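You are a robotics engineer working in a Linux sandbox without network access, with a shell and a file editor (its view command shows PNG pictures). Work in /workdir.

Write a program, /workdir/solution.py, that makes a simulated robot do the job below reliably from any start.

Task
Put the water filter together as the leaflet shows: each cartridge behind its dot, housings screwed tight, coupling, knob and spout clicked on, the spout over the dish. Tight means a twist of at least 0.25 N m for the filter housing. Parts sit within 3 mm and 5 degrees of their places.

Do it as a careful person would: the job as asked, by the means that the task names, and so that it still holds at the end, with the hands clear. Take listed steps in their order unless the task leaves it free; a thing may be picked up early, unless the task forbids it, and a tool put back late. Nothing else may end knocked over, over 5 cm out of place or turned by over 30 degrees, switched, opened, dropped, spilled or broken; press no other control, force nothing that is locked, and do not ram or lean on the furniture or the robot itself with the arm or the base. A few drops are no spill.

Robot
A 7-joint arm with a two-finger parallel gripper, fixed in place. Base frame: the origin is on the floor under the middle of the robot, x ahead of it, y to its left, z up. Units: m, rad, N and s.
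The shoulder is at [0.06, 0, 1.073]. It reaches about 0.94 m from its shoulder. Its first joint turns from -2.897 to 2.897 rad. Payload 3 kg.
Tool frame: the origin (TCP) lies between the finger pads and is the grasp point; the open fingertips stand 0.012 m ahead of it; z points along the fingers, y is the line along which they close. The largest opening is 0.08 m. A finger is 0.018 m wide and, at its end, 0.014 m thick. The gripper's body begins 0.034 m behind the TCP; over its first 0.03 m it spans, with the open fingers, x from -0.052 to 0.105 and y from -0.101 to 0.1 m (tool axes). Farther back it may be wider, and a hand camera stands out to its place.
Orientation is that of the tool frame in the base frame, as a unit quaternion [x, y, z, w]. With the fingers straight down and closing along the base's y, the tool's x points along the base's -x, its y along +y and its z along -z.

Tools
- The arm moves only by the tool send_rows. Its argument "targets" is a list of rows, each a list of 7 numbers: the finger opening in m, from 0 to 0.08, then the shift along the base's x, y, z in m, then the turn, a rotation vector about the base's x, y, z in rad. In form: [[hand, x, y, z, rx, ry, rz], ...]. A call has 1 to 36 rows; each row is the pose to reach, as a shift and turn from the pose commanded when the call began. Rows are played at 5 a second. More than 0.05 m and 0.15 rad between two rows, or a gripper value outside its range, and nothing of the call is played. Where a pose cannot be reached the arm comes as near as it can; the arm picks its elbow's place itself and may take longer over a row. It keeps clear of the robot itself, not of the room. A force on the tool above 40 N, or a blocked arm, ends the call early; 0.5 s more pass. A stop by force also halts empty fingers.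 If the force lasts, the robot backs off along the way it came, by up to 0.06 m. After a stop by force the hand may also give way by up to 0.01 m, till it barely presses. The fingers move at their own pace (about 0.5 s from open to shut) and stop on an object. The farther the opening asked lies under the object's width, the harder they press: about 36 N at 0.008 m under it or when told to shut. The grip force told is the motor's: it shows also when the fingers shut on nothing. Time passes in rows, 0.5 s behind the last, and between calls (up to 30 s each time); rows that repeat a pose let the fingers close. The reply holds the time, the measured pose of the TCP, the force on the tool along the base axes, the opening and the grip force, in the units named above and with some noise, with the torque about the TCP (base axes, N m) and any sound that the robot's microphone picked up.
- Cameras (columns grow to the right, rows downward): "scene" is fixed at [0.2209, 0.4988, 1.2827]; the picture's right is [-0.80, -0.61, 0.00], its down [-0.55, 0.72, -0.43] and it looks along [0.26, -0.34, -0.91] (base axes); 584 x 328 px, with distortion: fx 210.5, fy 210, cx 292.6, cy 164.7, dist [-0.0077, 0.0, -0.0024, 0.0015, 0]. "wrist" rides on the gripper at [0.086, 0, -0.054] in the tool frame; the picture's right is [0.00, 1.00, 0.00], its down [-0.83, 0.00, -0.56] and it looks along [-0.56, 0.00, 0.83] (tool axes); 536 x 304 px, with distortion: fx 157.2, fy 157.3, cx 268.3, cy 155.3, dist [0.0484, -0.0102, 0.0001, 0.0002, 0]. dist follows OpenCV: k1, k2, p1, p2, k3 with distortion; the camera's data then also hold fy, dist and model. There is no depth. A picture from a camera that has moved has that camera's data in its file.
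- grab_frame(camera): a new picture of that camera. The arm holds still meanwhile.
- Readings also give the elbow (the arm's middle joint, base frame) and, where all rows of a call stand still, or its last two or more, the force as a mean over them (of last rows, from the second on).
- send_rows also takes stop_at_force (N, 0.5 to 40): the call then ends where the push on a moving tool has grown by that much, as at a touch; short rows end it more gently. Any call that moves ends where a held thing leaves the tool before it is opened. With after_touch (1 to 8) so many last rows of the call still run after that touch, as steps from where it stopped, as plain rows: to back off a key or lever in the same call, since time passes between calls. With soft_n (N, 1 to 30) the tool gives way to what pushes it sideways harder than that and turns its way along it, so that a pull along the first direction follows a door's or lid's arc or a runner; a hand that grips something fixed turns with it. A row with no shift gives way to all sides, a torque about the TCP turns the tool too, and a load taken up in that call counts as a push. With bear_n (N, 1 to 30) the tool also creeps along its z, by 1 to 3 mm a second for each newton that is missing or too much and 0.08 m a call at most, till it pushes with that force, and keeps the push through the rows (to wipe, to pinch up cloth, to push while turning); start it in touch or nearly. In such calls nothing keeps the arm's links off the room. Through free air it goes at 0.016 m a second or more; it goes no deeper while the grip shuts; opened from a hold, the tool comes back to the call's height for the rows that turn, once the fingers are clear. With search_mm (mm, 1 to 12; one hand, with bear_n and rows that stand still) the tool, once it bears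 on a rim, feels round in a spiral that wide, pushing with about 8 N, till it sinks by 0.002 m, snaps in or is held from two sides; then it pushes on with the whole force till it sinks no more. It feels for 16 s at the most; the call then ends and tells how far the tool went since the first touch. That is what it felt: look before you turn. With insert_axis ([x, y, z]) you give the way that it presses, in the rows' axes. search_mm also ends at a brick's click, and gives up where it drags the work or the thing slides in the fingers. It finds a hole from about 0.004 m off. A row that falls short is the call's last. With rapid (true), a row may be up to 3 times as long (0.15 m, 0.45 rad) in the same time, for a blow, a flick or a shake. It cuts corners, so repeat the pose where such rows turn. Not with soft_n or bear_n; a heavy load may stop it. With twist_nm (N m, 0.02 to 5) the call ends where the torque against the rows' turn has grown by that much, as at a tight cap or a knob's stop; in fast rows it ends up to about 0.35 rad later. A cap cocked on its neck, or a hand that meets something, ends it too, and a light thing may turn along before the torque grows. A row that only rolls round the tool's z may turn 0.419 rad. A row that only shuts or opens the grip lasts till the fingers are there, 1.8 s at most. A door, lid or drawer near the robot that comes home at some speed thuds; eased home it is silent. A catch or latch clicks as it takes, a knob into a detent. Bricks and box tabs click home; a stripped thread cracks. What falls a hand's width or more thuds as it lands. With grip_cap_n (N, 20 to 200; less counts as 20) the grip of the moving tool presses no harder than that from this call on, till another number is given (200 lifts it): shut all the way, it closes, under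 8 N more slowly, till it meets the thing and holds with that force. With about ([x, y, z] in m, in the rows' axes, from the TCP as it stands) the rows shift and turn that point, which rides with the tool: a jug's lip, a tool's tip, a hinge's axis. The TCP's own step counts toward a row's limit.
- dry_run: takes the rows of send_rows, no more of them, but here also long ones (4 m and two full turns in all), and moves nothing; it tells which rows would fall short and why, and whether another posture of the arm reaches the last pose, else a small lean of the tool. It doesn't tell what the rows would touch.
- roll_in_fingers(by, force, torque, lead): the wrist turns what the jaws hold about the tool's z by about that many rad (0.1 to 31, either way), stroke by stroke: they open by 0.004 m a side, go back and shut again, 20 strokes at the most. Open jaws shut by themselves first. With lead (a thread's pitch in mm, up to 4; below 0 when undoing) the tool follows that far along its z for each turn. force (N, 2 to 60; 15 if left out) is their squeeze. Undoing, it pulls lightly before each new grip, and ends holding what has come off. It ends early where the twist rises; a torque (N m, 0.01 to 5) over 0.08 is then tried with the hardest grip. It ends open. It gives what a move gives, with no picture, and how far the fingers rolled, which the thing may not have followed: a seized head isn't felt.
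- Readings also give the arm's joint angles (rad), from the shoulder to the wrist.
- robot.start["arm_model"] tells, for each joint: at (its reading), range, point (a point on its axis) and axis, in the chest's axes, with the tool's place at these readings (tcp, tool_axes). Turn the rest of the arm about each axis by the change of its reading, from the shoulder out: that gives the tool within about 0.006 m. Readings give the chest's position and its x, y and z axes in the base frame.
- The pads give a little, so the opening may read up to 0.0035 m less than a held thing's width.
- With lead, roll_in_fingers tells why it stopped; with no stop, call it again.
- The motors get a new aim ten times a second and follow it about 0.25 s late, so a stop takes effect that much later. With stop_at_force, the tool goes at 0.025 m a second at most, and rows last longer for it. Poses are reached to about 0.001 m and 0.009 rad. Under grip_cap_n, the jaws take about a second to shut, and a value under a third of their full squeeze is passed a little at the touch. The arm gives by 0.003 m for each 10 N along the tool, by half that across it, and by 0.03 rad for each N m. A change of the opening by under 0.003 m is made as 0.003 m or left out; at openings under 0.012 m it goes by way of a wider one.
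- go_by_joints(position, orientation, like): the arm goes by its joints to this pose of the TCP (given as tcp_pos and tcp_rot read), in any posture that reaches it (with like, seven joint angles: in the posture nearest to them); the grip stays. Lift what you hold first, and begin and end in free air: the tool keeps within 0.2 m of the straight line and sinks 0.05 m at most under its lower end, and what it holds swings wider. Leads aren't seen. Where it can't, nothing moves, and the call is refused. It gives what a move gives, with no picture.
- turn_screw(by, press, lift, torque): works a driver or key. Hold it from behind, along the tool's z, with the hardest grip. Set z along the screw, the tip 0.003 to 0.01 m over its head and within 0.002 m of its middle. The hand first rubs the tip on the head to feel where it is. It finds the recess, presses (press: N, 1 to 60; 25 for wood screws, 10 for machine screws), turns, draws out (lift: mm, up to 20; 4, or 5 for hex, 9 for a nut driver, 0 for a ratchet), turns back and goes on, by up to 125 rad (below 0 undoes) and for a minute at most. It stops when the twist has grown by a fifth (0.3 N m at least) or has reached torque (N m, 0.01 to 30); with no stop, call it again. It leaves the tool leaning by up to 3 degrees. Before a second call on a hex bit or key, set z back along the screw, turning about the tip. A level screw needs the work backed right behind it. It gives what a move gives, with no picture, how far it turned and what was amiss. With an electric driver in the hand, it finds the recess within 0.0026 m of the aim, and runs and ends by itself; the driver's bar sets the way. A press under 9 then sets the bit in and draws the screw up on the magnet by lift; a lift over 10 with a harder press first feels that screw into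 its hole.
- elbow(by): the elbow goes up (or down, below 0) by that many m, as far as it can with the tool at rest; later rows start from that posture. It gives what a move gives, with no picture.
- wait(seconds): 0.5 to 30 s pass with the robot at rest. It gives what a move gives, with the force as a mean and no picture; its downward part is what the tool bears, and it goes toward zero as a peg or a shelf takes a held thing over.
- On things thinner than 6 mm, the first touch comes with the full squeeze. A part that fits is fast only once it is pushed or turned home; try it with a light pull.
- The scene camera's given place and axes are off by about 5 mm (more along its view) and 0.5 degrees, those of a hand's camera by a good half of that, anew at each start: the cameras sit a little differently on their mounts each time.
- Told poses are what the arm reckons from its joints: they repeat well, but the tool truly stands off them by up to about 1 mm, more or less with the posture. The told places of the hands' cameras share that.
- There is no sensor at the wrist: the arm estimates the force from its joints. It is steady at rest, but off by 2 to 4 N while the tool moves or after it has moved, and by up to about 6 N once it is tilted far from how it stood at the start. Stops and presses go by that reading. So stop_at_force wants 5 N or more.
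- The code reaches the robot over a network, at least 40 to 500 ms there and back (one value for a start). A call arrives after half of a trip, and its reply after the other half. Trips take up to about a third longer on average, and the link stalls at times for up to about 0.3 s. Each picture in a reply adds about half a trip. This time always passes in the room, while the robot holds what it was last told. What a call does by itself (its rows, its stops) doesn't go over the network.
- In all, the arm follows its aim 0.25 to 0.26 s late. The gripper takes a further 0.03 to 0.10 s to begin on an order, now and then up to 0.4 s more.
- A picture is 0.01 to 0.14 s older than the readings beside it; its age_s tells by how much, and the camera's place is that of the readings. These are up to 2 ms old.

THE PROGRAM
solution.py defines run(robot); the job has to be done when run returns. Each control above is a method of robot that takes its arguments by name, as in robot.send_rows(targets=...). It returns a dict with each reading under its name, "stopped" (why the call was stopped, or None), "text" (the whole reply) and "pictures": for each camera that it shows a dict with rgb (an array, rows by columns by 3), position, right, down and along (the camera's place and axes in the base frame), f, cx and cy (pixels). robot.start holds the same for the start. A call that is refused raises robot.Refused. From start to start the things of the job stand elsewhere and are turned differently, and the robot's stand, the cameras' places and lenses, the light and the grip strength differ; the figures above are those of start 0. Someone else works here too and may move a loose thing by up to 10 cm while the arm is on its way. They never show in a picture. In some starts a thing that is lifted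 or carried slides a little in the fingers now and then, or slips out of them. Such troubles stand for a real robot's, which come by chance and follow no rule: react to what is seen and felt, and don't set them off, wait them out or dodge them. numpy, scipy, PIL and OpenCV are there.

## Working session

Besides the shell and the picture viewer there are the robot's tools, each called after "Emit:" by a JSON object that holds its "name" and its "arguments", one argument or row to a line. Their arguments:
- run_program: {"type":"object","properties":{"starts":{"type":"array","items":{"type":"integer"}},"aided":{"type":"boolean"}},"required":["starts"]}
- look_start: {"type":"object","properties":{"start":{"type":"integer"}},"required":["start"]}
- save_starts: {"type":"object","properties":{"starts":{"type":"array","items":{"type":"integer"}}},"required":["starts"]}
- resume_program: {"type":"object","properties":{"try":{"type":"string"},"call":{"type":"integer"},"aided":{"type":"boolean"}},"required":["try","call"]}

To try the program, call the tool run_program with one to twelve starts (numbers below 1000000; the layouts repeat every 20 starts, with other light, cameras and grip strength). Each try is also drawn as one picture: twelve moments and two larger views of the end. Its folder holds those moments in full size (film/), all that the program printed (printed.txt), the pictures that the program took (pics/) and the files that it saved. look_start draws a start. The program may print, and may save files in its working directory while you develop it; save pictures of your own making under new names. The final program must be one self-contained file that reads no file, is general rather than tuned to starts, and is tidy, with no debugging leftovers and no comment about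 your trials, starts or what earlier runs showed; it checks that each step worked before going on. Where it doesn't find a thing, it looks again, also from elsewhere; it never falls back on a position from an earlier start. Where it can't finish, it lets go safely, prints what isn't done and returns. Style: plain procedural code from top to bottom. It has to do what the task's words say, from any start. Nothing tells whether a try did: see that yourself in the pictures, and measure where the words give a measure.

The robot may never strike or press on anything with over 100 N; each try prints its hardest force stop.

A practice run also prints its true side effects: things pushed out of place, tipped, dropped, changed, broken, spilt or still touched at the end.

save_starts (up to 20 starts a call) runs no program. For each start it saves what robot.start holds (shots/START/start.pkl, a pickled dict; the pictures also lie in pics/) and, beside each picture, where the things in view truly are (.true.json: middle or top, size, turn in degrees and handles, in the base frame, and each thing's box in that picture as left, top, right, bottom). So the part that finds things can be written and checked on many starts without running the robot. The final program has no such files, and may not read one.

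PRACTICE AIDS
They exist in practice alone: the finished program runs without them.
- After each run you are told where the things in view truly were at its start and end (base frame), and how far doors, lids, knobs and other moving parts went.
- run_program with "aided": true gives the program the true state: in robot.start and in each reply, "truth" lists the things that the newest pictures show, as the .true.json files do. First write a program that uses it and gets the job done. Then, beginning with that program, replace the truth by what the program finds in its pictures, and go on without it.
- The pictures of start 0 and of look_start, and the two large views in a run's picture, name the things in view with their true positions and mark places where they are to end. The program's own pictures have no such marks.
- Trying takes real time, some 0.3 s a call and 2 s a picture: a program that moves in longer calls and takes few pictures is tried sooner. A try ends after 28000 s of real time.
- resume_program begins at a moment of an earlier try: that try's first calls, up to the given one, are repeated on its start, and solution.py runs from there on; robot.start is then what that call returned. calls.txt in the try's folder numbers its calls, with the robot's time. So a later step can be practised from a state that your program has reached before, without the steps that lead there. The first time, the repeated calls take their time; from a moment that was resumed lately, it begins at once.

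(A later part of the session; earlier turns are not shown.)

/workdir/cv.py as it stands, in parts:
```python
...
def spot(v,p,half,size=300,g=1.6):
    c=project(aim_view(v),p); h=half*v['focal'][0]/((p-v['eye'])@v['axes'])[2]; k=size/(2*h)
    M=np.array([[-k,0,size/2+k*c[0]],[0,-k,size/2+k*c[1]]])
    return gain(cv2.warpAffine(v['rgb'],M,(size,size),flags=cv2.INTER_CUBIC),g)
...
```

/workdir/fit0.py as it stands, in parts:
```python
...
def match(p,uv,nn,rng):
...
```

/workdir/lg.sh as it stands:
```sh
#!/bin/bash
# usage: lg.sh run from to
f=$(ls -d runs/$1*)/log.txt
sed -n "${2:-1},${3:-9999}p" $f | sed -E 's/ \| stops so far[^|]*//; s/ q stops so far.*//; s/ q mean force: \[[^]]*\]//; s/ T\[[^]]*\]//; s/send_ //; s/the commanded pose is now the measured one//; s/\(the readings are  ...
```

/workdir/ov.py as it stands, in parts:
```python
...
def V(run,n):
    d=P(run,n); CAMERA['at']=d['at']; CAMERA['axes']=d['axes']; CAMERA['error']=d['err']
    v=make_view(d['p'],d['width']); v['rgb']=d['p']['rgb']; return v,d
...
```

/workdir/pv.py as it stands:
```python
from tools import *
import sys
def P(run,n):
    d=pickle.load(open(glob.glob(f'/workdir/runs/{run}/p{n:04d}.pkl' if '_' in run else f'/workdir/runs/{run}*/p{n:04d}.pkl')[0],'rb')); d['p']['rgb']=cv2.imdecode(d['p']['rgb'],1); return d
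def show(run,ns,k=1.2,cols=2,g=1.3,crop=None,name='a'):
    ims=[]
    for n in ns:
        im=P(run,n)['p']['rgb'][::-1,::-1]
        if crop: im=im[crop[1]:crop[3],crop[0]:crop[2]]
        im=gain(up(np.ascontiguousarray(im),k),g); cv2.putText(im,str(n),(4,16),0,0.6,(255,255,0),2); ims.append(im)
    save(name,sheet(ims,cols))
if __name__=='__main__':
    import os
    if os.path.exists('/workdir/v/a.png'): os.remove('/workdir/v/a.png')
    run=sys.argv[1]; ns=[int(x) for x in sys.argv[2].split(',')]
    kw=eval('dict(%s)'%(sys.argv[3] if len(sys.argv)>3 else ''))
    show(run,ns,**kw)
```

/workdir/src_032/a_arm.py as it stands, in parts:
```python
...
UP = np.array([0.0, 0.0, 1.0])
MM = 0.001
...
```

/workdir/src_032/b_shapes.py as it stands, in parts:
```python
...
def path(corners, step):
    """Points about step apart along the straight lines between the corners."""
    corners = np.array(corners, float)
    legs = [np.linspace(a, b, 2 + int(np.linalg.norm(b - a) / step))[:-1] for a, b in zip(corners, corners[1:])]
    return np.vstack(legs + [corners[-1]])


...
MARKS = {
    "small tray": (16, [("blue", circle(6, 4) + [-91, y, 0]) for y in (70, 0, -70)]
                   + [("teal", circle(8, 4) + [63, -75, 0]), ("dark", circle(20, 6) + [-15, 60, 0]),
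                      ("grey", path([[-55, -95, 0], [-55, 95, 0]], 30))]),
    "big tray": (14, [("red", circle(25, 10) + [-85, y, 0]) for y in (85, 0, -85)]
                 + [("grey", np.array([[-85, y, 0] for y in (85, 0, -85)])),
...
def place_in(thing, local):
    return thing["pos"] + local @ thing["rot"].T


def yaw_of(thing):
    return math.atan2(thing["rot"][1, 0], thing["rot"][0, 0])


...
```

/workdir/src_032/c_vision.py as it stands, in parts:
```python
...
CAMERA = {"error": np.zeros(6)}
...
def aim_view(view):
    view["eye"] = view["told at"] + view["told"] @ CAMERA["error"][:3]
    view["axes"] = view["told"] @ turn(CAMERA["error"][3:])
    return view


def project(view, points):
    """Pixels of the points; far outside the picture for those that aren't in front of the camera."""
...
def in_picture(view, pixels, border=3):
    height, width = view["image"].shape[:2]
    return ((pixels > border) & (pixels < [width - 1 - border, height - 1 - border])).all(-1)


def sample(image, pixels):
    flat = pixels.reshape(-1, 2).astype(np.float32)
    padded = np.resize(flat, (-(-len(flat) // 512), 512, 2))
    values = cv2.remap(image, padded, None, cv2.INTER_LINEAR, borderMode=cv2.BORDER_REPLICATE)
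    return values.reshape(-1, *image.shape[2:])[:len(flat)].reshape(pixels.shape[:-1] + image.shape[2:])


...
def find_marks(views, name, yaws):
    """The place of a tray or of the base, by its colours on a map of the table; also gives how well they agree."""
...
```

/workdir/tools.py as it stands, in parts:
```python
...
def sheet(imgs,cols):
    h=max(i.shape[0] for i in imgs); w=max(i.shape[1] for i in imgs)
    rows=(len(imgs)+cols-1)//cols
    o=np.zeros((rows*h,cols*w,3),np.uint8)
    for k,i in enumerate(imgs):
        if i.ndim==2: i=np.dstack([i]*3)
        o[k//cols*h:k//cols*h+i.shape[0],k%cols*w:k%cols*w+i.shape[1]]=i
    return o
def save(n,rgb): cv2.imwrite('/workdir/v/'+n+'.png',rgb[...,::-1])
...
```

```bash
cd /workdir && sed -n 420,840p src/f_job.py
```

```text
    shifts = square(0.008, 0.001) @ axes[:, [0, 2, 1]].T
    best = (0.0, None)
    for angle in np.arange(-0.3, 0.31, 0.025 if long else 0.075):
        swing = turn(angle * axes[:, 1])
        guess = dict(before, pos=view["tcp"] + swing @ (before["pos"] - view["tcp"]), rot=swing @ before["rot"])
        scores = shift_scores([view], guess, others, shifts)
        if scores.max() > best[0]:
            best = (scores.max(), dict(guess, pos=guess["pos"] + shifts[scores.argmax()]))
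    swung, _ = fit_thing([view], best[1], others, freedom((0.001, 0.0005, 0.002), (0.005, 0.05, 0), axes), pivot=view["tcp"])
    other = likeness([view], swung, others)
    if other > max(1.2 * score, 0.42):
        thing = swung
    debug("held", np.round((thing["pos"] - before["pos"]) @ view["tool"] * 1e3, 1), np.round(turn_of(thing["rot"] @ before["rot"].T) @ view["tool"], 3), round(share, 2), round(score, 2), round(other, 2), held_truth(view, thing))
    keep_held(view, thing)


# ---------------------------------------------------------------- fitting a part

def plan_put(local, cloud):
    """The best way to bring the held part, upright, to its seat on the base."""
    held, base = HAND["held"], WORLD["base"]
    grip = grip_of(held["kind"])
    upright = base["rot"] @ held["rot"].T
    facing = wrap(math.atan2(-upright[0, 1], upright[1, 1]) - yaw_of(base))
    spins = np.zeros(1) if held["kind"] == "spout" else YAWS - facing
    rots = turn(np.outer(spins, UP)) @ upright
    goals = place_in(base, local) - rots @ held["pos"]
    stop = NECK_TOP * (held["kind"] == "seal")
    return plan_visit(goals + stop * UP, rots, 0.4 * wrap(spins + facing) ** 2 * (len(spins) > 1), grip["hover"] - stop, grip["leave"], cloud, held)


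def seat_in_view(view, local):
    """Where the held part's foot is to end. A cap goes by its cartridge and the grille by the dish, for these have play."""
    kind = HAND["held"]["kind"]
    bearers = {"cap": CARTRIDGES, "grille": ("dish",)}.get(kind, ())
    for name in bearers:
        if name in FITTED and FITTED[name][1] == local[1]:
            lean = 0.02 * (kind == "cap")
            bearer, _ = fit_thing([view], WORLD[name], hiders(view, name), freedom((0.001, 0.001, 0), (lean, lean, 0)))
            debug("bearer", np.round((place_in(bearer, local - FITTED[name]) - place_in(WORLD["base"], local)) * 1e3, 1))
            return place_in(bearer, local - FITTED[name])
    return place_in(WORLD["base"], local)


def line_up(robot, local, height, slack=0.0012):
    """Bring the held part upright over its seat, height above it, by what the camera shows of both."""
    for attempt in range(7):
        view = look(robot)
        measure_held(view)
        if track_base(view, 0.004) > 0.02:
            raise Trouble("the base was moved")
        seat = seat_in_view(view, local)
        held = HAND["held"]
        thing = held_in_world(held, view["tcp"], view["tool"])
        righting = np.cross(thing["rot"][:, 2], UP)
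        if held["kind"] == "spout":
            righting = righting + UP * wrap(yaw_of(WORLD["base"]) - yaw_of(thing))
        rot = turn(righting) @ view["tool"]
        goal = seat + height * UP - rot @ held["pos"]
        miss = np.linalg.norm((seat - thing["pos"])[:2])
        debug("miss", np.round((seat - thing["pos"]) * 1e3, 1), np.round(righting, 3))
        goal, rot = goal + HAND["pos"] - view["tcp"], rot @ view["tool"].T @ HAND["rot"]
        if miss < slack * (1 + 0.12 * attempt) and np.linalg.norm(righting) < 0.015 + 0.003 * attempt and abs(goal[2] - HAND["pos"][2]) < 2 * slack:
            for below in () if held["kind"] == "seal" else (0.0015, 0.003):
                move(robot, goal - below * UP, rot, pace=0.003)
            return
        settle(robot, goal, rot)
    raise Trouble("the part doesn't line up with its seat")


def gap_to(local):
    """How far the held part's foot is above its seat."""
    return foot_height() - place_in(WORLD["base"], local)[2]


def clicked():
    return "snap" in HAND["text"] or "click" in HAND["text"]


def touch_down(robot, depth):
    """Go down slowly till the push has grown by 10 N, at most by depth and what the arm gives. Tells of a click."""
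    glide(robot, -UP * (depth + 0.006), pace=0.003, rest=2, stop_at_force=10)
    return clicked()


def push_home(robot, force):
    """From a light touch, push harder step by step, till a click or up to force, and ease off. Tells of a click."""
    start, light, aim = HAND["pos"][2], HAND["force"][2], 0.0
    heard = False
    while aim < 0.03 and not heard and HAND["force"][2] - light < force - 2 and np.linalg.norm(HAND["force"]) < 33.5:
        step = 0.003 if HAND["force"][2] - light < force - 20 else 0.0013
        if glide(robot, -UP * step, pace=0.0013, rest=2, stop_at_force=40):
            return clicked()
        aim += step
        heard = clicked()
    glide(robot, UP * (aim - start + HAND["pos"][2]), pace=0.003, rest=2)
    return heard


def insert(robot, local):
    """Lower the held part into its seat; tells of a click."""
    kind = HAND["held"]["kind"]
    grip = grip_of(kind)
    rim = {"housing": 0.0135}.get(kind, 0.0095 if grip["push"] > 15 else 0.0029)
    for attempt in range(3):
        line_up(robot, local, 0.026 if kind == "housing" else grip["hover"])
        heard = touch_down(robot, gap_to(local))
        debug("gap", gap_to(local) * 1e3)
        if gap_to(local) > rim and attempt and kind not in CARTRIDGES + ("seal",):
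            play(robot, np.zeros((30, 6)), bear_n=10, search_mm=3)
            debug("gap after search", gap_to(local) * 1e3)
        if rim < gap_to(local) < 0.015 and kind in CARTRIDGES:
            push_home(robot, 28)
            debug("gap after pushing on", gap_to(local) * 1e3)
            if gap_to(local) < 0.007:
                return False
        if gap_to(local) < rim:
            if grip["push"] > 15 and not heard:
                heard = push_home(robot, grip["push"])
                debug("gap after push", gap_to(local) * 1e3, heard)
            if heard or kind != "spout":
                return heard
        glide(robot, UP * max(0.005, min(0.026, grip["hover"]) - gap_to(local)), pace=0.004, rest=2)
    raise Trouble("the part doesn't go into its seat")


def leave(robot, local):
    """Open the fingers and draw them up past the part."""
    held, HAND["held"] = HAND["held"], None
    grip = grip_of(held["kind"])
    WORLD[held["name"]] = make_thing(held["kind"], place_in(WORLD["base"], local), WORLD["base"]["rot"])
    if held["kind"] == "seal":
        set_fingers(robot, HAND["width"] + 0.0033)
        set_fingers(robot, HAND["width"] + 0.004)
    else:
        set_fingers(robot, HAND["width"] + 0.0045)
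        glide(robot, UP * (0.002 if grip["top"] > 0.05 else 0.008), pace=0.002)
    set_fingers(robot, grip["leave"])
    glide(robot, UP * max(0.02, grip["top"] + 0.02 - grip["height"]), pace=0.006, rest=2)


def seat_of(name, local):
    return make_thing(WORLD[name]["kind"], place_in(WORLD["base"], local), WORLD["base"]["rot"])


def seal_on_neck(view, seat, others):
    """The pose, level or cocked, in which a seal on its neck explains the most of the red in the view."""
    def red_shown(thing):
        spots = place_in(thing, circle(0.0249, 48) + 0.002 * UP)
        return (sample(view["tints"]["red"], project(view, spots[unhidden(view, spots, others)])) - 0.6).sum()

    guesses = [dict(seat, pos=seat["pos"] + 0.012 * tilt ** 2 * heading(way) + height * UP, rot=turn(tilt * heading(way + math.pi / 2)))
               for tilt in (0, 0.14, 0.28, 0.41) for way in (YAWS[::2] if tilt else [0])
               for height in np.arange(0.025 * tilt, 0.022 - 0.022 * tilt, 0.0015)]
    moves = freedom((0.001, 0.001, 0.002), (0.02, 0.02, 0))
    fits = [fit_thing([view], guess, others, moves)[0] for guess in sorted(guesses, key=red_shown)[-6:] + [seat]]
    return max(fits, key=lambda thing: red_shown(thing) * likeness([view], thing, others))


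def find_on_seat(robot, name, local):
    """How far off its seat a picture shows the part, and how tilted; a part that isn't there at all is lost."""
    view = look(robot)
    track_base(view, 0.004, name)
    others, seat = hiders(view, name), seat_of(name, local)
    if seat["kind"] == "seal":
        thing = seal_on_neck(view, seat, others)
    elif seat["kind"] == "cap":
        thing, _ = locate([view], seat, others, 0.012)
    else:
        lifts = np.outer(np.arange(-0.002, 0.022, 0.0005), UP)
        thing = dict(seat, pos=seat["pos"] + lifts[shift_scores([view], seat, others, lifts).argmax()])
        thing, _ = fit_thing([view], thing, others, freedom((0.0003, 0.0003, 0.005)))
    score = likeness([view], thing, others)
    debug("over seat", name, np.round((thing["pos"] - seat["pos"]) * 1e3, 1), round(math.degrees(math.acos(min(1, thing["rot"][2, 2])))), round(score, 2))
    if not seen(thing, 1.45 * score):
        WORLD[name]["lost"] = "unseen"
        raise Trouble(f"the {name} isn't on its seat")
    WORLD[name] = thing
    return thing["pos"] - seat["pos"], math.acos(min(1.0, thing["rot"][2, 2]))


def hover_over(robot, name, goal, yaw, opening):
    """Bring the fingers 0.03 m over the goal, turned as near to yaw, or its opposite, as there is room for."""
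    cloud = cloud_without(name, "base")
    now = math.atan2(-HAND["rot"][0, 1], HAND["rot"][1, 1])
    rots = np.array([tool_down(yaw + spin) for spin in YAWS])
    plan = plan_visit(np.tile(goal, (len(rots), 1)), rots, 2 * np.abs(np.sin(YAWS)) + 0.2 * np.abs(wrap(yaw + YAWS - now)), 0.03, opening, cloud)
    if abs(wrap(yaw + YAWS[plan["choice"]] - now)) > 0.05 or np.linalg.norm(plan["hover"] - HAND["pos"]) > 0.05:
        go_over(robot, plan, cloud_without())
        go_down(robot, plan)
    set_fingers(robot, opening)
    settle(robot, plan["hover"], plan["rot"])
    return plan


def press(robot, name, local, spin=0.0):
    """Push a part home with the fingertips; gives how high it then stands over its seat."""
    kind = WORLD[name]["kind"]
    opening = {"seal": 0.034, "dish": 0.04}.get(kind, 0.0)
    goal = place_in(WORLD["base"], local + (grip_of(kind)["top"] + FINGERTIP) * UP)
    tipped = WORLD[name]["rot"][:2, 2]
    yaw = math.atan2(-HAND["rot"][0, 1], HAND["rot"][1, 1]) + spin
    plan = hover_over(robot, name, goal, math.atan2(tipped[0], -tipped[1]) if np.linalg.norm(tipped) > 0.07 else yaw, opening)
    if kind == "seal":
        touch_down(robot, 0.02)
        debug("rim", (HAND["pos"][2] - goal[2]) * 1e3 + 4)
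        glide(robot, -UP * 0.002, pace=0.001, rest=2)
        set_fingers(robot, 0.048)
    if not touch_down(robot, HAND["pos"][2] - goal[2]) and kind != "housing":
        push_home(robot, 32 if kind in ("seal", "knob", "coupling") or HAND["pos"][2] > goal[2] + 0.0015 else 10)
    gap = HAND["pos"][2] - goal[2]
    debug("pressed", name, gap * 1e3)
    move(robot, plan["hover"], pace=0.008, rest=2)
    set_fingers(robot, 0.06)
    return gap


def straighten(robot, name, local, lean):
    """Push a cap, and the leaning cartridge under it, upright between the fingers."""
    grip = grip_of("cap")
    goal = place_in(WORLD["base"], local + grip["height"] * UP)
    plan = hover_over(robot, name, goal, math.atan2(lean[1], lean[0]) + math.pi / 2, 0.06)
    move(robot, goal, plan["rot"], pace=0.004, rest=2, stop_at_force=10)
    set_fingers(robot, grip["width"] + 0.0008)
    set_fingers(robot, 0.06)
    move(robot, plan["hover"], pace=0.008, rest=2)


def check_seat(robot, name, local, heard):
    """See that the part sits in its place, and help it there where it doesn't."""
    kind = WORLD[name]["kind"]
    if kind == "spout":
        return
    if kind == "housing":
        if press(robot, name, local) > 0.002:
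            raise Trouble(f"the {name} isn't down on its seal")
        return
    for attempt in range(5):
        off, tilt = find_on_seat(robot, name, local)
        if np.linalg.norm(off) < 0.0018 and tilt < 0.06 and (heard or attempt or kind not in ("knob", "coupling", "seal")):
            return
        if kind == "cap" and attempt:
            straighten(robot, name, local, off)
        elif press(robot, name, local, (attempt > 0) * math.pi / 2) < 0.001 and attempt > 1:
            return
    raise Trouble(f"the {name} doesn't sit in its place")


def grip_crown(robot, name, local):
    """Bring the open fingers, upright, round the crown of a housing that stands on its neck."""
    goal = place_in(WORLD["base"], local + (grip_of("housing")["height"] + 0.005) * UP)
    hover_over(robot, name, goal, bearing_of(goal), grip_of("housing")["leave"])
    move(robot, goal, pace=0.005, rest=2, stop_at_force=10)


def screw_on(robot, name, local):
    """Turn the housing between the fingers down its thread till it is tight, and feel that it is."""
    for call in range(4):
        if call:
            track_base(look(robot), 0.004, name)
            nominal = place_in(WORLD["base"], local + grip_of("housing")["height"] * UP)
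            move(robot, np.r_[nominal[:2], min(HAND["pos"][2], nominal[2] + 0.006)], pace=0.003, rest=2)
        note(robot.roll_in_fingers(by=20, force=25, torque=0.42, lead=3), may_stop=True)
        HAND["opening"] = HAND["width"]
        debug("screwed", (HAND["pos"] - place_in(WORLD["base"], local + grip_of("housing")["height"] * UP)) * 1e3)
        if "rose" in HAND["text"]:
            set_fingers(robot, 0.0)
            rest = HAND["torque"][2]
            tight = play(robot, np.outer(np.linspace(0.01, 0.25, 25), [0, 0, 0, 0, 0, -1]), twist_nm=0.33)
            debug("twist", HAND["torque"][2] - rest, tight)
            set_fingers(robot, grip_of("housing")["leave"])
            if tight:
                glide(robot, UP * 0.03, pace=0.006, rest=2)
                return
    raise Trouble("the housing doesn't get tight")


def screw_on_again(robot, name, local):
    """Undo a housing that stands on its neck till it is free of its thread, and screw it on anew."""
    grip_crown(robot, name, local)
    note(robot.roll_in_fingers(by=-18, force=40, lead=-3), may_stop=True)
    set_fingers(robot, grip_of("housing")["leave"])
    glide(robot, UP * 0.03, pace=0.006, rest=2)
    track_base(look(robot), 0.004, name)
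    grip_crown(robot, name, local)
    screw_on(robot, name, local)


def put(robot, local):
    """Put the held part in at this place on the base; tells of a click."""
    name, kind = HAND["held"]["name"], HAND["held"]["kind"]
    for _ in range(4):
        cloud = cloud_without()
        plan = plan_put(local, cloud)
        go_over(robot, plan, cloud)
        view = look(robot)
        measure_held(view)
        moved = track_base(view, 0.008)
        track_around(view, plan["goal"])
        if moved < 0.01 and np.abs(cloud_without() - cloud).max() < 0.012:
            break
    go_down(robot, plan)
    if kind == "housing":
        line_up(robot, local, grip_of(kind)["hover"])
        if glide(robot, -UP * (gap_to(local) - 0.026), pace=0.006, rest=2, stop_at_force=10):
            raise Trouble("the housing doesn't pass over its cartridge")
    heard = line_up(robot, local, grip_of(kind)["hover"], 0.0006) if kind == "seal" else insert(robot, local)
    if kind == "housing" and HAND["rot"][2, 2] < -0.998:
        HAND["held"], WORLD[name] = None, make_thing(kind, place_in(WORLD["base"], local))
    else:
        leave(robot, local)
        if kind == "housing":
            grip_crown(robot, name, local)
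    if kind == "housing":
        screw_on(robot, name, local)
    return heard


def on_seat(name, local):
    """Whether a loose part is in or on its seat, so that it only has to be pushed or screwed home."""
    if name not in WORLD or name == "spout":
        return False
    off = WORLD[name]["pos"] - place_in(WORLD["base"], local)
    return np.linalg.norm(off[:2]) < 0.007 and abs(off[2]) < 0.024 and tilt_of(WORLD[name]) < (0.45 if "seal" in name else 0.1)


def fit_part(robot, name, local):
    """Fit a part at this place on the base and see that it sits there; after trouble, go on from how things then are."""
    nudged = False
    for attempt in range(6):
        debug("=====", name)
        try:
            if HAND["held"] and (attempt == 3 or HAND["held"]["name"] != name):
                set_down(robot)
            if not HAND["held"]:
                if name not in WORLD:
                    return
                find_lost(robot, name)
            heard = False
            if "housing" in name and on_seat(name, local):
                screw_on_again(robot, name, local)
            elif on_seat(name, local) and not nudged:
                nudged = True
            else:
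                nudged = False
                take(robot, name)
                heard = put(robot, local)
            check_seat(robot, name, local, heard)
            FITTED[name] = local
            set_base(WORLD["base"])
            return
        except (Trouble, robot.Refused) as trouble:
            print(f"{name}: {trouble}")
            debug("TROUBLE", trouble)


def get_to_know(robot):
    """Find all the things and read the dots; gives the steps in the leaflet's order, each a part and its place on the base."""
    WORLD.clear()
    far_views = survey(robot)
    necks = read_dots(study_base(robot, far_views))
    study_tray(robot, "big tray", far_views)
    study_tray(robot, "small tray", far_views)
    steps = [("dish", SEAT), ("knob", STEM), ("coupling", NIPPLE), ("grille", SEAT + 0.014 * UP)]
    steps += [(f"seal {i + 1}", neck) for i, neck in enumerate(NECKS)]
    steps += [(name, NECKS[necks[name]]) for name in CARTRIDGES]
    steps += [(f"cap {i + 1}", neck + 0.092 * UP) for i, neck in enumerate(NECKS)]
    steps += [(f"housing {i + 1}", neck + 0.0035 * UP) for i, neck in enumerate(NECKS[::-1])]
    return steps + [("spout", SOCKET)]


def make_room(robot):
    """Where the spout is in the way of the hand, turn it aside."""
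    if max(plan_take(WORLD[name], others_than(name, "dish", "grille"))["cost"] for name in ("dish", "cap 1", "cap 2")) > 3:
        debug("===== swivel")
        swivel_spout(robot)


def put_down(robot):
    """Bring what is still in the fingers down where it is, till it touches, and let go."""
    if HAND["held"]:
        touch_down(robot, lowest_of(held_in_world(HAND["held"], HAND["pos"], HAND["rot"])) - TABLE)
        let_go(robot)


def try_to(action, robot, tries):
    for _ in range(tries):
        try:
            return action(robot)
        except (Trouble, robot.Refused) as trouble:
            print(f"Trouble: {trouble}")
            debug("TROUBLE", trouble)


def run(robot):
    robot = Spy(robot)
    learn_arm(robot.start)
    learn_camera(robot.start)
    note(robot.start)
    HAND["opening"] = 0.08
    steps = try_to(get_to_know, robot, 3)
    if not steps:
        print("Nothing is done: the things weren't found.")
        return
    steps = dev_steps(steps, robot)
    try_to(make_room, robot, 1)
    for i, (name, local) in enumerate(steps):
        if all(other in FITTED for other, place in steps[:i] if np.allclose(place[:2], local[:2])):
            fit_part(robot, name, local)
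    if HAND["held"]:
        try_to(set_down, robot, 1)
    try_to(put_down, robot, 2)
    try_to(go_clear, robot, 2)
    missing = [name for name, _ in steps if name not in FITTED]
    print("Not done: " + ", ".join(missing) if missing else "The water filter is put together.")
```

```bash
cd /workdir && cat > final.py <<'EOF'
"""Builds the final solution.py from src/, without the development aids."""
import ast, glob, re, sys
text = "".join(open(f).read() for f in sorted(glob.glob("src/[a-f]_*.py")))
lines = [l for l in text.split("\n") if not re.match(r"\s*(debug\(|robot = Spy\(|steps = dev_steps\()", l) and not l.rstrip().endswith("# dev")]
text = "\n".join(lines)
tree = ast.parse(text)
for word in ("debug", "Spy", "truth", "DEV"):
    assert word not in text, word
for f in ast.walk(tree):
    if isinstance(f, ast.FunctionDef):
        stored = {n.id for n in ast.walk(f) if isinstance(n, ast.Name) and isinstance(n.ctx, ast.Store)} | {a.arg for a in f.args.args}
        loaded = {n.id for n in ast.walk(f) if isinstance(n, ast.Name) and isinstance(n.ctx, ast.Load)}
        if stored - loaded - {"_"}: print("unused in", f.name, stored - loaded - {"_"})
loaded = {n.id for n in ast.walk(tree) if isinstance(n, ast.Name) and isinstance(n.ctx, ast.Load)}
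for n in tree.body:
    names = [n.name] if isinstance(n, (ast.FunctionDef, ast.ClassDef)) else [t.id for a in getattr(n, "targets", []) for t in ast.walk(a) if isinstance(t, ast.Name)]
    for name in names:
        if name not in loaded and name != "run": print("unused global", name)
open(sys.argv[1] if len(sys.argv) > 1 else "solution.py", "w").write(text)
print(len(lines), "lines; longest", max(map(len, lines)))
EOF
python final.py /tmp/f.py; ./lg.sh 034_start59 1 400 | grep -n -i -E "marks|base|TROUBLE|=====|plan " | head -50; cat dv.py | head -60
```

```text
unused in shift_scores {'pixels'}
unused in travel {'cost'}
unused in study_base {'share'}
unused in measure_grip {'share'}
unused in measure_held {'share'}
unused in screw_on {'rest'}
2125 lines; longest 148
2:    plan 0 [0.0, 0.0, 0.0] [-0.5, -0.5, 0.0, 2.5, 0.0, 1.3, -0.0]
6:    plan 0 [0.0, 0.0, 0.0] [0.1, -0.5, 0.0, 2.5, 0.0, 1.3, -0.0]
10:    plan 0 [0.0, 0.0, 0.0] [0.7, -0.5, 0.0, 2.5, 0.0, 1.3, -0.0]
14:    plan 0 [0.0, 0.0, 0.0] [1.3, -0.5, 0.0, 2.5, 0.0, 1.3, -0.0]
18:    marks {'base': 0.95, 'small tray': 0.99, 'big tray': 0.69}
19:    plan 0 [0.0, 0.0, 0.0] [1.6, -0.3, 0.0, 2.3, 0.0, 1.1, -0.0]
23:    plan 0 [0.0, 0.0, 0.0] [0.9, -0.3, 0.0, 2.3, 0.0, 1.1, -0.0]
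27:    plan 0 [0.0, 0.0, 0.0] [0.2, -0.3, 0.0, 2.3, 0.0, 1.1, -0.0]
31:    plan 0 [0.0, 0.0, 0.0] [-0.5, -0.3, 0.0, 2.3, 0.0, 1.1, -0.0]
35:    plan 0 [0.0, 0.0, 0.0] [-1.2, -0.3, 0.0, 2.3, 0.0, 1.1, -0.0]
39:    marks {'base': 0.94, 'small tray': 0.99, 'big tray': 0.67}
41:    plan 0.01 [0.0, 0.0, 0.0] [0.7, -0.2, 0.0, 2.6, -0.1, 0.7, 0.7]
46:    base [0.6, 1.2] -0.31 0.66
47:    plan 0 [0.0, 0.0, 0.0] [0.6, -0.2, 0.0, 2.6, 0.0, 0.7, 1.6]
51:    base [-1.8, 0.3] 0.59 0.64
52:    plan 0 [0.0, 0.0, 0.0] [0.8, -0.1, 0.0, 2.5, 0.0, 0.7, -0.4]
56:    base [3.0, 1.9] 0.19 0.65
57:    plan 0 [0.0, 0.0, 0.0] [0.6, 0.2, 0.0, 2.6, 0.0, 0.3, 0.5]
62:    base [-1.4, -4.2] -1.04 0.46
63:    plan 0.6 [0.0, 0.0, 0.0] [1.3, 0.2, -0.5, 2.7, -0.7, 0.1, 1.3]
69:    base [-3.6, 0.9] -0.39 0.47
73:    plan 0 [0.0, 0.0, 0.0] [1.2, 0.5, -0.0, 1.6, 0.1, 1.1, 0.6]
88:    plan 0.68 [0.0, 0.0, 0.0] [-0.2, -0.5, 0.0, 2.8, -0.0, 0.9, -0.0]
102:    ===== swivel
103:    plan 0.6 [0.0, 0.0, 0.0] [-0.0, -0.4, 0.0, 2.8, 0.0, 0.8, 1.4]
108:    plan 0.36 [0.0, 0.0, 0.0] [-0.2, -0.1, -0.0, 2.9, 0.0, 0.3, -3.3]
133:    ===== dish
134:    plan 3.34 [0.035, 0.0, 0.0] [-0.6, 0.3, 0.3, 2.9, -0.8, 0.2, 0.6]
157:    plan 0.78 [0.0, 0.0, 0.0] [0.5, 0.3, -0.0, 2.7, -0.1, 0.3, -0.1]
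165:    base [0.2, 0.6] 0.27 0.55
171:    base [-4.0, -4.0] 0 0
172:    BASE SEARCHED [0.3574, 0.3365, 0.72] 0.1481
173:    TROUBLE the base isn't to be seen
174:    ===== dish
175:    plan 0.84 [0.0, 0.0, 0.0] [0.5, 0.3, -0.0, 2.7, -0.1, 0.3, -0.1]
181:    base [-0.5, -0.1] -0.15 0.57
186:    base [-4.0, -4.0] 0 0
187:    BASE SEARCHED [0.3935, 0.2756, 0.72] 0.1943
188:    TROUBLE the base isn't to be seen
189:    ===== dish
190:    plan 0.83 [0.0, 0.0, 0.0] [0.5, 0.3, -0.0, 2.7, -0.1, 0.3, -0.1]
196:    base [0.1, -0.2] -0.16 0.56
201:    base [-4.0, -4.0] 0 0
202:    BASE SEARCHED [0.3867, 0.3302, 0.72] 0.2079
203:    TROUBLE the base isn't to be seen
204:    ===== dish
207:    plan 0.73 [0.0, 0.0, 0.0] [1.0, 1.1, -0.1, 1.1, -0.2, 0.8, -1.8]
219:    plan 0.6 [0.0, 0.0, 0.0] [0.9, 0.8, -0.0, 1.3, 0.0, 1.0, 1.0]
224:    plan 0.6 [0.0, 0.0, 0.0] [0.8, 0.8, 0.0, 1.5, 0.0, 0.8, -0.1]
230:    plan 0.6 [0.0, 0.0, 0.0] [0.9, 0.8, -0.0, 1.3, 0.0, 1.0, -1.0]
from tools import *
import tools
for f in ('a_arm','b_shapes','c_vision','d_move','e_track','f_job'): exec(open(f'/workdir/src/{f}.py').read())
def overlay(view,things,k=3,g=1.3,pad=12,rgb=None,full=False):
    im=gain(up(view['image'] if rgb is None else rgb,k),g); allp=[]
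    for t in things:
        pts,px,nn=seen_edges(aim_view(view),t,[o for o in things if o is not t]); allp.append(px)
        for u in px: cv2.circle(im,(int(round((u[0]+.5)*k-.5)),int(round((u[1]+.5)*k-.5))),0 if k<3 else 1,(0,255,0),-1)
    uv=np.vstack(allp)
    if len(uv) and not full:
        lo=np.maximum((uv.min(0)-pad)*k,0).astype(int); hi=((uv.max(0)+pad)*k).astype(int); im=im[lo[1]:hi[1],lo[0]:hi[0]]
    return np.ascontiguousarray(im[::-1,::-1])
def debug(*a): print('   ',*a)
```

```bash
cd /workdir && grep -h "marks" runs/03[2-4]*/log.txt | sort | uniq | cut -c1-120; cat rs.sh sm.sh lg.sh
```

```text
    marks {'base': 0.9, 'small tray': 0.97, 'big tray': 0.72}
    marks {'base': 0.91, 'small tray': 1.0, 'big tray': 0.76}
    marks {'base': 0.93, 'small tray': 0.99, 'big tray': 0.74}
    marks {'base': 0.93, 'small tray': 0.99, 'big tray': 0.83}
    marks {'base': 0.94, 'small tray': 0.96, 'big tray': 0.68}
    marks {'base': 0.94, 'small tray': 0.97, 'big tray': 0.75}
    marks {'base': 0.94, 'small tray': 0.98, 'big tray': 0.71}
    marks {'base': 0.94, 'small tray': 0.98, 'big tray': 0.73}
    marks {'base': 0.94, 'small tray': 0.99, 'big tray': 0.67}
    marks {'base': 0.94, 'small tray': 0.99, 'big tray': 0.68}
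    marks {'base': 0.94, 'small tray': 0.99, 'big tray': 0.69}
    marks {'base': 0.94, 'small tray': 0.99, 'big tray': 0.71}
    marks {'base': 0.94, 'small tray': 0.99, 'big tray': 0.73}
    marks {'base': 0.94, 'small tray': 0.99, 'big tray': 0.78}
    marks {'base': 0.94, 'small tray': 0.99, 'big tray': 0.7}
    marks {'base': 0.94, 'small tray': 1.0, 'big tray': 0.73}
    marks {'base': 0.95, 'small tray': 0.97, 'big tray': 0.64}
    marks {'base': 0.95, 'small tray': 0.98, 'big tray': 0.74}
    marks {'base': 0.95, 'small tray': 0.99, 'big tray': 0.63}
    marks {'base': 0.95, 'small tray': 0.99, 'big tray': 0.69}
    marks {'base': 0.95, 'small tray': 0.99, 'big tray': 0.74}
    marks {'base': 0.95, 'small tray': 0.99, 'big tray': 0.77}
    marks {'base': 0.95, 'small tray': 0.99, 'big tray': 0.81}
    marks {'base': 0.95, 'small tray': 1.0, 'big tray': 0.68}
    marks {'base': 0.95, 'small tray': 1.0, 'big tray': 0.73}
    marks {'base': 0.96, 'small tray': 0.96, 'big tray': 0.81}
    marks {'base': 0.96, 'small tray': 0.98, 'big tray': 0.66}
    marks {'base': 0.96, 'small tray': 0.99, 'big tray': 0.66}
    marks {'base': 0.96, 'small tray': 0.99, 'big tray': 0.71}
    marks {'base': 0.96, 'small tray': 0.99, 'big tray': 0.74}
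    marks {'base': 0.96, 'small tray': 0.99, 'big tray': 0.78}
    marks {'base': 0.96, 'small tray': 0.99, 'big tray': 0.82}
    marks {'base': 0.96, 'small tray': 1.0, 'big tray': 0.74}
    marks {'base': 0.97, 'small tray': 0.98, 'big tray': 0.72}
    marks {'base': 0.97, 'small tray': 0.99, 'big tray': 0.77}
    marks {'base': 0.97, 'small tray': 1.0, 'big tray': 0.76}
#!/bin/bash
# recovery summary
grep -E "=====|FAR|NEAR|FOUND|SET DOWN|letting|TROUBLE|SEARCHED|passed its" runs/$1/log.txt | sed -E 's/^ +//; s/the fingers met something on the way to the/MET/; s/\(the readings.*//; s/(\.[0-9]{3})[0-9]/\1/g; s/0\././g; s/, /,/g; s/ T\[[^]]*\]//; s/\| stops so far.*//' | tr '\n' ';' | sed 's/=====/\n==/g' | cut -c1-${W:-520}; echo
#!/bin/bash
# summary of a run's log: debug lines only
f=$(ls -d runs/$1*)/log.txt
awk -v from="$2" 'BEGIN{on=(from=="")} index($0,"===== " from){on=1} on' $f | grep -v '^#.*' | grep -Ev "^    (${X:-part|travel|plan}) " | sed 's/^    //' | tr '\n' ';' | sed 's/=====/\n==/g' | cut -c1-${W:-900}; echo
#!/bin/bash
# usage: lg.sh run from to
f=$(ls -d runs/$1*)/log.txt
sed -n "${2:-1},${3:-9999}p" $f | sed -E 's/ \| stops so far[^|]*//; s/ q stops so far.*//; s/ q mean force: \[[^]]*\]//; s/ T\[[^]]*\]//; s/send_ //; s/the commanded pose is now the measured one//; s/\(the readings are from after the stop\)//' | grep -v ' look$' | cut -c1-${W:-210}
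```

```bash
cd /workdir && cat cv.py tools.py | head -120; grep -l "big tray': 0.6[3-6]" runs/03[2-4]*/log.txt
```

```text
from ov import *
def spot(v,p,half,size=300,g=1.6):
    c=project(aim_view(v),p); h=half*v['focal'][0]/((p-v['eye'])@v['axes'])[2]; k=size/(2*h)
    M=np.array([[-k,0,size/2+k*c[0]],[0,-k,size/2+k*c[1]]])
    return gain(cv2.warpAffine(v['rgb'],M,(size,size),flags=cv2.INTER_CUBIC),g)
def after(run,word,k=0,nth=0):
    """number of the look before (k=0) or k looks after the nth log line with word"""
    L=open(glob.glob(f'/workdir/runs/{run}/log.txt')[0]).read().split('\n'); i=[j for j,l in enumerate(L) if word in l][nth]
    ns=[(j,int(l.split()[0][1:])) for j,l in enumerate(L) if l.endswith(' look')]
    return ns[max(a for a,(j,n) in enumerate(ns) if j<i)+k][1]
def setw(d): WORLD.clear(); WORLD.update(d['world']); FITTED.clear(); FITTED.update(d['fitted']); HAND['held']=d['held']
def tru(d,word,p=None): return [(t['centre'],t['tilt']) for t in d['truth'] or [] if word in t['name'] and (p is None or np.linalg.norm((t['centre']-p)[:2])<0.04)]
import pickle, json, numpy as np, cv2, glob
def load(s): return pickle.load(open(f'/workdir/shots/{s}/start.pkl','rb'))
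def truth(s):
    out=[]
    for c in ('scene','wrist'):
        for t in json.load(open(f'/workdir/shots/{s}/pics/000_{c}.true.json'))['things']:
            if not any(o['name']==t['name'] and o['centre']==t['centre'] for o in out): out.append(t)
    return out
def up(img,k): return cv2.resize(img,None,fx=k,fy=k,interpolation=cv2.INTER_CUBIC)
def sheet(imgs,cols):
    h=max(i.shape[0] for i in imgs); w=max(i.shape[1] for i in imgs)
    rows=(len(imgs)+cols-1)//cols
    o=np.zeros((rows*h,cols*w,3),np.uint8)
    for k,i in enumerate(imgs):
        if i.ndim==2: i=np.dstack([i]*3)
        o[k//cols*h:k//cols*h+i.shape[0],k%cols*w:k%cols*w+i.shape[1]]=i
    return o
def save(n,rgb): cv2.imwrite('/workdir/v/'+n+'.png',rgb[...,::-1])
def K(p): return np.array([[p['f'],0,p['cx']],[0,p.get('fy',p['f']),p['cy']],[0,0,1.]])
def Rc(p): return np.array([p['right'],p['down'],p['along']],float)
def ray(p,uv):
    n=cv2.undistortPoints(np.array(uv,float).reshape(-1,1,2),K(p),np.array(p['dist'],float)).reshape(-1,2)
    return np.c_[n,np.ones(len(n))]@Rc(p)
def hit(p,uv,z):
    d=ray(p,uv); o=np.array(p['position'])
    return o+d*((z-o[2])/d[:,2])[:,None]
def proj(p,X):
    c=(np.asarray(X,float).reshape(-1,3)-p['position'])@Rc(p).T
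    x=c[:,0]/c[:,2]; y=c[:,1]/c[:,2]; r=x*x+y*y; k1,k2,p1,p2,k3=p['dist']
    g=1+r*(k1+r*(k2+r*k3))
    return np.c_[(x*g+2*p1*x*y+p2*(r+2*x*x))*p['f']+p['cx'],(y*g+p1*(r+2*y*y)+2*p2*x*y)*p.get('fy',p['f'])+p['cy']]
def tri(obs):
    A=np.zeros((3,3)); b=np.zeros(3)
    for p,uv in obs:
        d=ray(p,[uv])[0]; d/=np.linalg.norm(d); M=np.eye(3)-np.outer(d,d); A+=M; b+=M@p['position']
    return np.linalg.solve(A,b)
def rect(p,o,ex,ey,w,h):
    u,v=np.meshgrid(np.arange(w),np.arange(h))
    X=np.array(o)+u[...,None]*np.array(ex)+v[...,None]*np.array(ey)
    m=proj(p,X.reshape(-1,3)).reshape(h,w,2).astype(np.float32)
    return cv2.remap(p['rgb'],m[...,0],m[...,1],cv2.INTER_CUBIC)
def pics(run): return [pickle.load(open(f,'rb')) for f in sorted(glob.glob(f'/workdir/runs/{run}*/s*.pkl'))]
def frame(x,y,deg):
    a=np.radians(deg); return np.array([x,y,0.]),np.array([np.cos(a),np.sin(a),0]),np.array([-np.sin(a),np.cos(a),0])
def grid(img,x0,y0,dx,dy,step,lab):
    img=np.ascontiguousarray(img); h,w=img.shape[:2]; o=img.copy()
    for v in np.arange(-400,1100,step):
        c=(v-x0)/dx; r=(v-y0)/dy
        if 0<=c<w:
            cv2.line(o,(int(round(c)),0),(int(round(c)),h),(255,255,0),1)
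            if v%lab==0: cv2.putText(img,str(v),(int(c)+2,10),0,0.35,(255,255,255));cv2.putText(o,str(v),(int(c)+2,10),0,0.35,(255,255,255))
        if 0<=r<h:
            cv2.line(o,(0,int(round(r))),(w,int(round(r))),(255,255,0),1)
            if v%lab==0: cv2.putText(img,str(v),(2,int(r)-2),0,0.35,(255,255,255));cv2.putText(o,str(v),(2,int(r)-2),0,0.35,(255,255,255))
    return cv2.addWeighted(img,0.8,o,0.2,0)
def gain(img,g): return np.clip(img*g,0,255).astype(np.uint8)
def topv(p,F,z,X1,X0,Y1,Y0,res=0.25,g=1.4):
    o,ex,ey=F; w=int((Y1-Y0)/res); h=int((X1-X0)/res)
    return grid(gain(rect(p,o+ex*X1/1e3+ey*Y1/1e3+[0,0,z],-ey*res/1e3,-ex*res/1e3,w,h),g),Y1,X1,-res,-res,10,20)
def sidev(p,F,Y,X0,X1,Z1,Z0,res=0.25,g=1.4):
    o,ex,ey=F; w=int((X1-X0)/res); h=int((Z1-Z0)/res)
    return grid(gain(rect(p,o+ex*X1/1e3+ey*Y/1e3+[0,0,Z1/1e3],-ex*res/1e3,np.array([0,0,-res/1e3]),w,h),g),X1,Z1,-res,-res,10,20)
runs/033_start27/log.txt
runs/034_start42/log.txt
runs/034_start44/log.txt
```

```bash
cd /workdir && cat ov.py; cat > t.py <<'EOF'
from cv import *
import os
ims=[]
for run in sorted(os.path.basename(os.path.dirname(f)) for f in glob.glob('runs/03[34]*/log.txt')):
    L=open(f'runs/{run}/log.txt').read().split('\n'); i=[j for j,l in enumerate(L) if 'marks' in l][0]
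    ns=[int(l.split()[0][1:]) for l in L[:i] if l.endswith(' look')]
    views=[V(run,n)[0] for n in ns]
    for v in views: CAMERA['error']=np.zeros(6); aim_view(v)
    base,sb=find_marks(views,'base',np.arange(0,2*math.pi,0.05))
    t,s=find_marks(views,'big tray',yaw_of(base)+np.arange(-1,1,0.05))
    # parts of the score
    level,marks=MARKS['big tray']; parts=[]
    for tint,pts in marks:
        P=place_in(t,pts*MM)+level*MM*UP; num=0;den=1e-3
        for v in views:
            px=project(v,P); w=in_picture(v,px)/np.linalg.norm(P-v['eye'],axis=1)**4
            num=num+w*sample(v['tints'][tint],px); den=den+w
        parts.append(round(float((num/den).mean()),2))
    print(run,round(s,2),np.round(t['pos'][:2],3),parts)
    if s<0.665: ims.append(spot(views[3],t['pos'],0.2,400,1.2))
save('a',sheet(ims,3))
EOF
time python t.py
```

```text
from dv import *
from pv import P
import os
def V(run,n):
    d=P(run,n); CAMERA['at']=d['at']; CAMERA['axes']=d['axes']; CAMERA['error']=d['err']
    v=make_view(d['p'],d['width']); v['rgb']=d['p']['rgb']; return v,d
def crop(v,things,size=320,pad=8,g=1.3,dots=True):
    allp=[seen_edges(aim_view(v),t,[o for o in things if o is not t])[1] for t in things]
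    uv=allp[0] if len(allp[0]) else np.array([[0,0],[535,303.]])
    c=(uv.min(0)+uv.max(0))/2; h=np.ptp(uv,axis=0).max()/2+pad; k=size/(2*h)
    M=np.array([[-k,0,size/2+k*c[0]],[0,-k,size/2+k*c[1]]])
    im=gain(cv2.warpAffine(v.get('rgb',v['image']),M,(size,size),flags=cv2.INTER_CUBIC),g)
    if dots:
        for u in np.vstack(allp): cv2.circle(im,tuple(np.round((M[:,:2]@u+M[:,2])*16).astype(int).tolist()),14,(0,255,0),-1,cv2.LINE_AA,4)
    return im
def label(im,t): cv2.putText(im,str(t),(3,13),0,0.45,(255,255,0),1,cv2.LINE_AA); return im
def out(ims,cols):
    if os.path.exists('/workdir/v/a.png'): os.remove('/workdir/v/a.png')
    save('a',sheet(ims,cols))
def nums(run): return [int(f[-8:-4]) for f in sorted(glob.glob(f'/workdir/runs/{run}'+('' if '_' in run else '*')+'/p[0-9]*.pkl'))]
def VS(run,sl=slice(None)): return [V(run,n)[0] for n in nums(run)[sl]]
033_start20 0.71 [0.38  0.456] [0.07, 0.1, 0.12, 1.0, 1.0, 1.0]
033_start23 0.71 [0.12  0.628] [0.13, 0.1, 0.04, 1.0, 1.0, 1.0]
033_start27 0.68 [0.328 0.58 ] [0.01, 0.06, 0.08, 1.0, 1.0, 1.0]
033_start29 0.74 [0.48  0.604] [0.08, 0.08, 0.06, 1.0, 1.0, 1.0]
033_start30 0.83 [0.34  0.492] [0.17, 0.19, 0.23, 1.0, 1.0, 1.0]
033_start31 0.73 [0.344 0.58 ] [0.05, 0.12, 0.11, 1.0, 1.0, 1.0]
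033_start32 0.81 [0.492 0.532] [0.13, 0.14, 0.18, 1.0, 1.0, 1.0]
033_start33 0.74 [0.38  0.616] [0.06, 0.1, 0.08, 1.0, 1.0, 1.0]
033_start35 0.74 [0.488 0.48 ] [0.11, 0.1, 0.12, 1.0, 1.0, 1.0]
033_start37 0.71 [0.416 0.6  ] [0.07, 0.09, 0.07, 1.0, 1.0, 1.0]
033_start38 0.74 [0.348 0.472] [0.08, 0.13, 0.12, 1.0, 1.0, 1.0]
033_start39 0.77 [0.336 0.616] [0.05, 0.19, 0.22, 1.0, 1.0, 1.0]
034_start40 0.73 [0.38  0.456] [0.09, 0.11, 0.12, 1.0, 1.0, 1.0]
034_start41 0.69 [0.372 0.492] [0.07, 0.07, 0.07, 1.0, 1.0, 1.0]
034_start42 0.63 [0.444 0.48 ] [0.02, 0.06, 0.02, 1.0, 1.0, 1.0]
034_start44 0.66 [0.424 0.6  ] [0.04, 0.05, 0.04, 1.0, 1.0, 1.0]
034_start45 0.73 [0.336 0.476] [0.11, 0.11, 0.07, 1.0, 1.0, 1.0]
034_start47 0.75 [0.328 0.58 ] [0.08, 0.14, 0.13, 1.0, 1.0, 1.0]
034_start48 0.74 [0.1  0.58] [0.13, 0.12, 0.11, 1.0, 1.0, 1.0]
034_start49 0.71 [0.488 0.604] [0.05, 0.07, 0.06, 1.0, 0.99, 1.0]
034_start52 0.72 [0.492 0.54 ] [0.08, 0.09, 0.07, 1.0, 1.0, 1.0]
034_start54 0.82 [0.428 0.504] [0.19, 0.19, 0.19, 1.0, 1.0, 1.0]
034_start56 0.77 [0.436 0.468] [0.09, 0.13, 0.14, 1.0, 1.0, 1.0]
034_start59 0.69 [0.336 0.604] [0.01, 0.12, 0.1, 1.0, 1.0, 1.0]
real	0m22.877s
user	0m22.430s
sys	0m0.674s
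```

View /workdir/v/a.png

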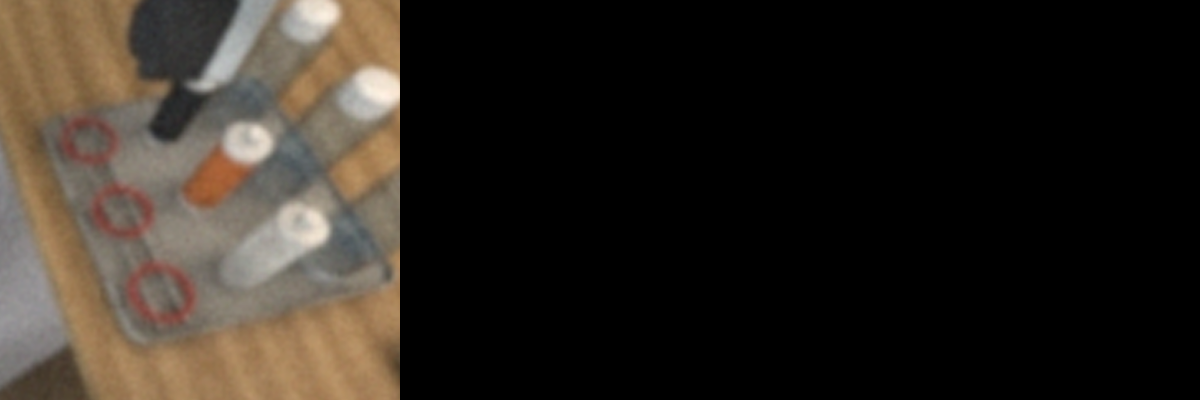

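```bash
cd /workdir && cat > t.py <<'EOF'
from cv import *
import os
ims=[]
for run in sorted(os.path.basename(os.path.dirname(f)) for f in glob.glob('runs/03[0-4]*/log.txt')):
    L=open(f'runs/{run}/log.txt').read().split('\n'); i=[j for j,l in enumerate(L) if 'marks' in l]
    if not i: continue
    ns=[int(l.split()[0][1:]) for l in L[:i[0]] if l.endswith(' look')]
    try: views=[V(run,n)[0] for n in ns]
    except Exception as e: continue
    for v in views: CAMERA['error']=np.zeros(6); aim_view(v)
    base,sb=find_marks(views,'base',np.arange(0,2*math.pi,0.05))
    t0,s0=find_marks(views,'big tray',yaw_of(base)+np.arange(-1,1,0.05))
    for v in views:
        r,g,b=np.log(v['image']+8).transpose(2,0,1)
        v['tints']['red']=np.clip((cv2.morphologyEx(r-2*g+b,cv2.MORPH_TOPHAT,np.ones((7,7)))-0.1)/0.5,0,1)
    t,s=find_marks(views,'big tray',yaw_of(base)+np.arange(-1,1,0.05))
    # without the tray
    for v in views:
        c=project(v,place_in(t,np.array([[-.13,-.13,0],[-.13,.13,0],[-.04,.13,0],[-.04,-.13,0]])))
        if c.min()>-900: cv2.fillPoly(v['tints']['red'],[c.astype(np.int32)],0)
    t2,s2=find_marks(views,'big tray',yaw_of(base)+np.arange(-1,1,0.05))
    print(run,round(s0,2),round(s,2),round(s2,2),np.round((t['pos']-t0['pos'])[:2]*1e3),round(yaw_of(t)-yaw_of(t0),2),np.round((t2['pos']-t['pos'])[:2]*1e3))
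EOF
time python t.py
```

```text
030_start10 0.69 0.99 0.67 [0. 4.] 0.0 [-372.  180.]
030_start11 0.79 1.0 0.65 [0. 0.] 0.0 [-352.  128.]
030_start19 0.66 0.98 0.59 [0. 0.] 0.05 [-316.  124.]
030_start6 0.71 1.0 0.64 [0. 0.] 0.0 [-452.  192.]
030_start8 0.73 1.0 0.64 [0. 0.] 0.0 [-424. -148.]
031_start0 0.78 1.0 0.7 [4. 0.] 0.0 [-384.  200.]
031_start14 0.75 1.0 0.65 [0. 4.] 0.0 [-412.  172.]
031_start15 0.69 0.99 0.65 [0. 0.] 0.0 [-436.  196.]
031_start2 0.69 0.96 0.61 [ 0. -4.] 0.0 [-396.  192.]
032_start0 0.78 1.0 0.69 [4. 0.] 0.0 [-384.  204.]
032_start1 0.81 1.0 0.67 [0. 0.] 0.0 [-376.  176.]
032_start14 0.76 1.0 0.65 [0. 4.] 0.0 [-412.  172.]
032_start16 0.78 1.0 0.63 [ 4. -8.] -0.05 [-424.  212.]
032_start2 0.68 0.96 0.6 [ 0. -4.] 0.0 [-396.  196.]
032_start4 0.72 0.99 0.64 [0. 4.] 0.0 [-368.  180.]
032_start5 0.76 0.99 0.65 [ 4. -8.] -0.05 [-360.  184.]
032_start6 0.68 1.0 0.64 [0. 0.] 0.0 [-452.  192.]
033_start20 0.71 0.99 0.65 [-4.  4.] 0.0 [-384.  256.]
033_start23 0.71 1.0 0.65 [0. 0.] 0.0 [-180. -196.]
033_start27 0.68 0.97 0.6 [ 4. -4.] -0.05 [-332.  160.]
033_start29 0.74 0.99 0.62 [0. 4.] 0.05 [-404.  188.]
033_start30 0.83 1.0 0.68 [-4.  0.] 0.0 [-300.  -12.]
033_start31 0.73 1.0 0.64 [-4.  4.] 0.0 [-352.  136.]
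033_start32 0.81 1.0 0.63 [0. 0.] 0.0 [-332.   -4.]
033_start33 0.74 1.0 0.65 [0. 0.] 0.0 [-280.  -24.]
033_start35 0.74 1.0 0.63 [0. 4.] 0.0 [-392.  208.]
033_start37 0.71 0.99 0.61 [4. 0.] 0.0 [-356.  140.]
033_start38 0.74 1.0 0.67 [0. 4.] 0.0 [-380.  188.]
033_start39 0.77 1.0 0.61 [0. 4.] 0.0 [-304.  -24.]
034_start40 0.73 0.99 0.67 [0. 4.] 0.0 [-380.  244.]
034_start41 0.69 1.0 0.64 [ 0. -4.] 0.0 [-384.  228.]
034_start42 0.63 0.98 0.62 [0. 0.] 0.0 [-396.  204.]
034_start44 0.66 0.98 0.61 [ 0. -4.] 0.0 [-372.  156.]
034_start45 0.73 0.99 0.64 [4. 0.] 0.0 [-364.  192.]
034_start47 0.75 1.0 0.68 [0. 0.] 0.0 [-356.  136.]
034_start48 0.74 1.0 0.69 [0. 0.] 0.0 [-456. -120.]
034_start49 0.71 0.99 0.63 [0. 8.] 0.05 [-420.  132.]
034_start52 0.72 0.99 0.65 [0. 0.] 0.0 [-376.   56.]
034_start54 0.82 1.0 0.66 [ 0. -4.] 0.0 [-412.  228.]
034_start56 0.77 1.0 0.67 [4. 4.] 0.0 [-332.   36.]
034_start59 0.69 0.99 0.63 [0. 4.] 0.05 [-360.  124.]
real	1m3.195s
user	1m2.502s
sys	0m1.544s
```

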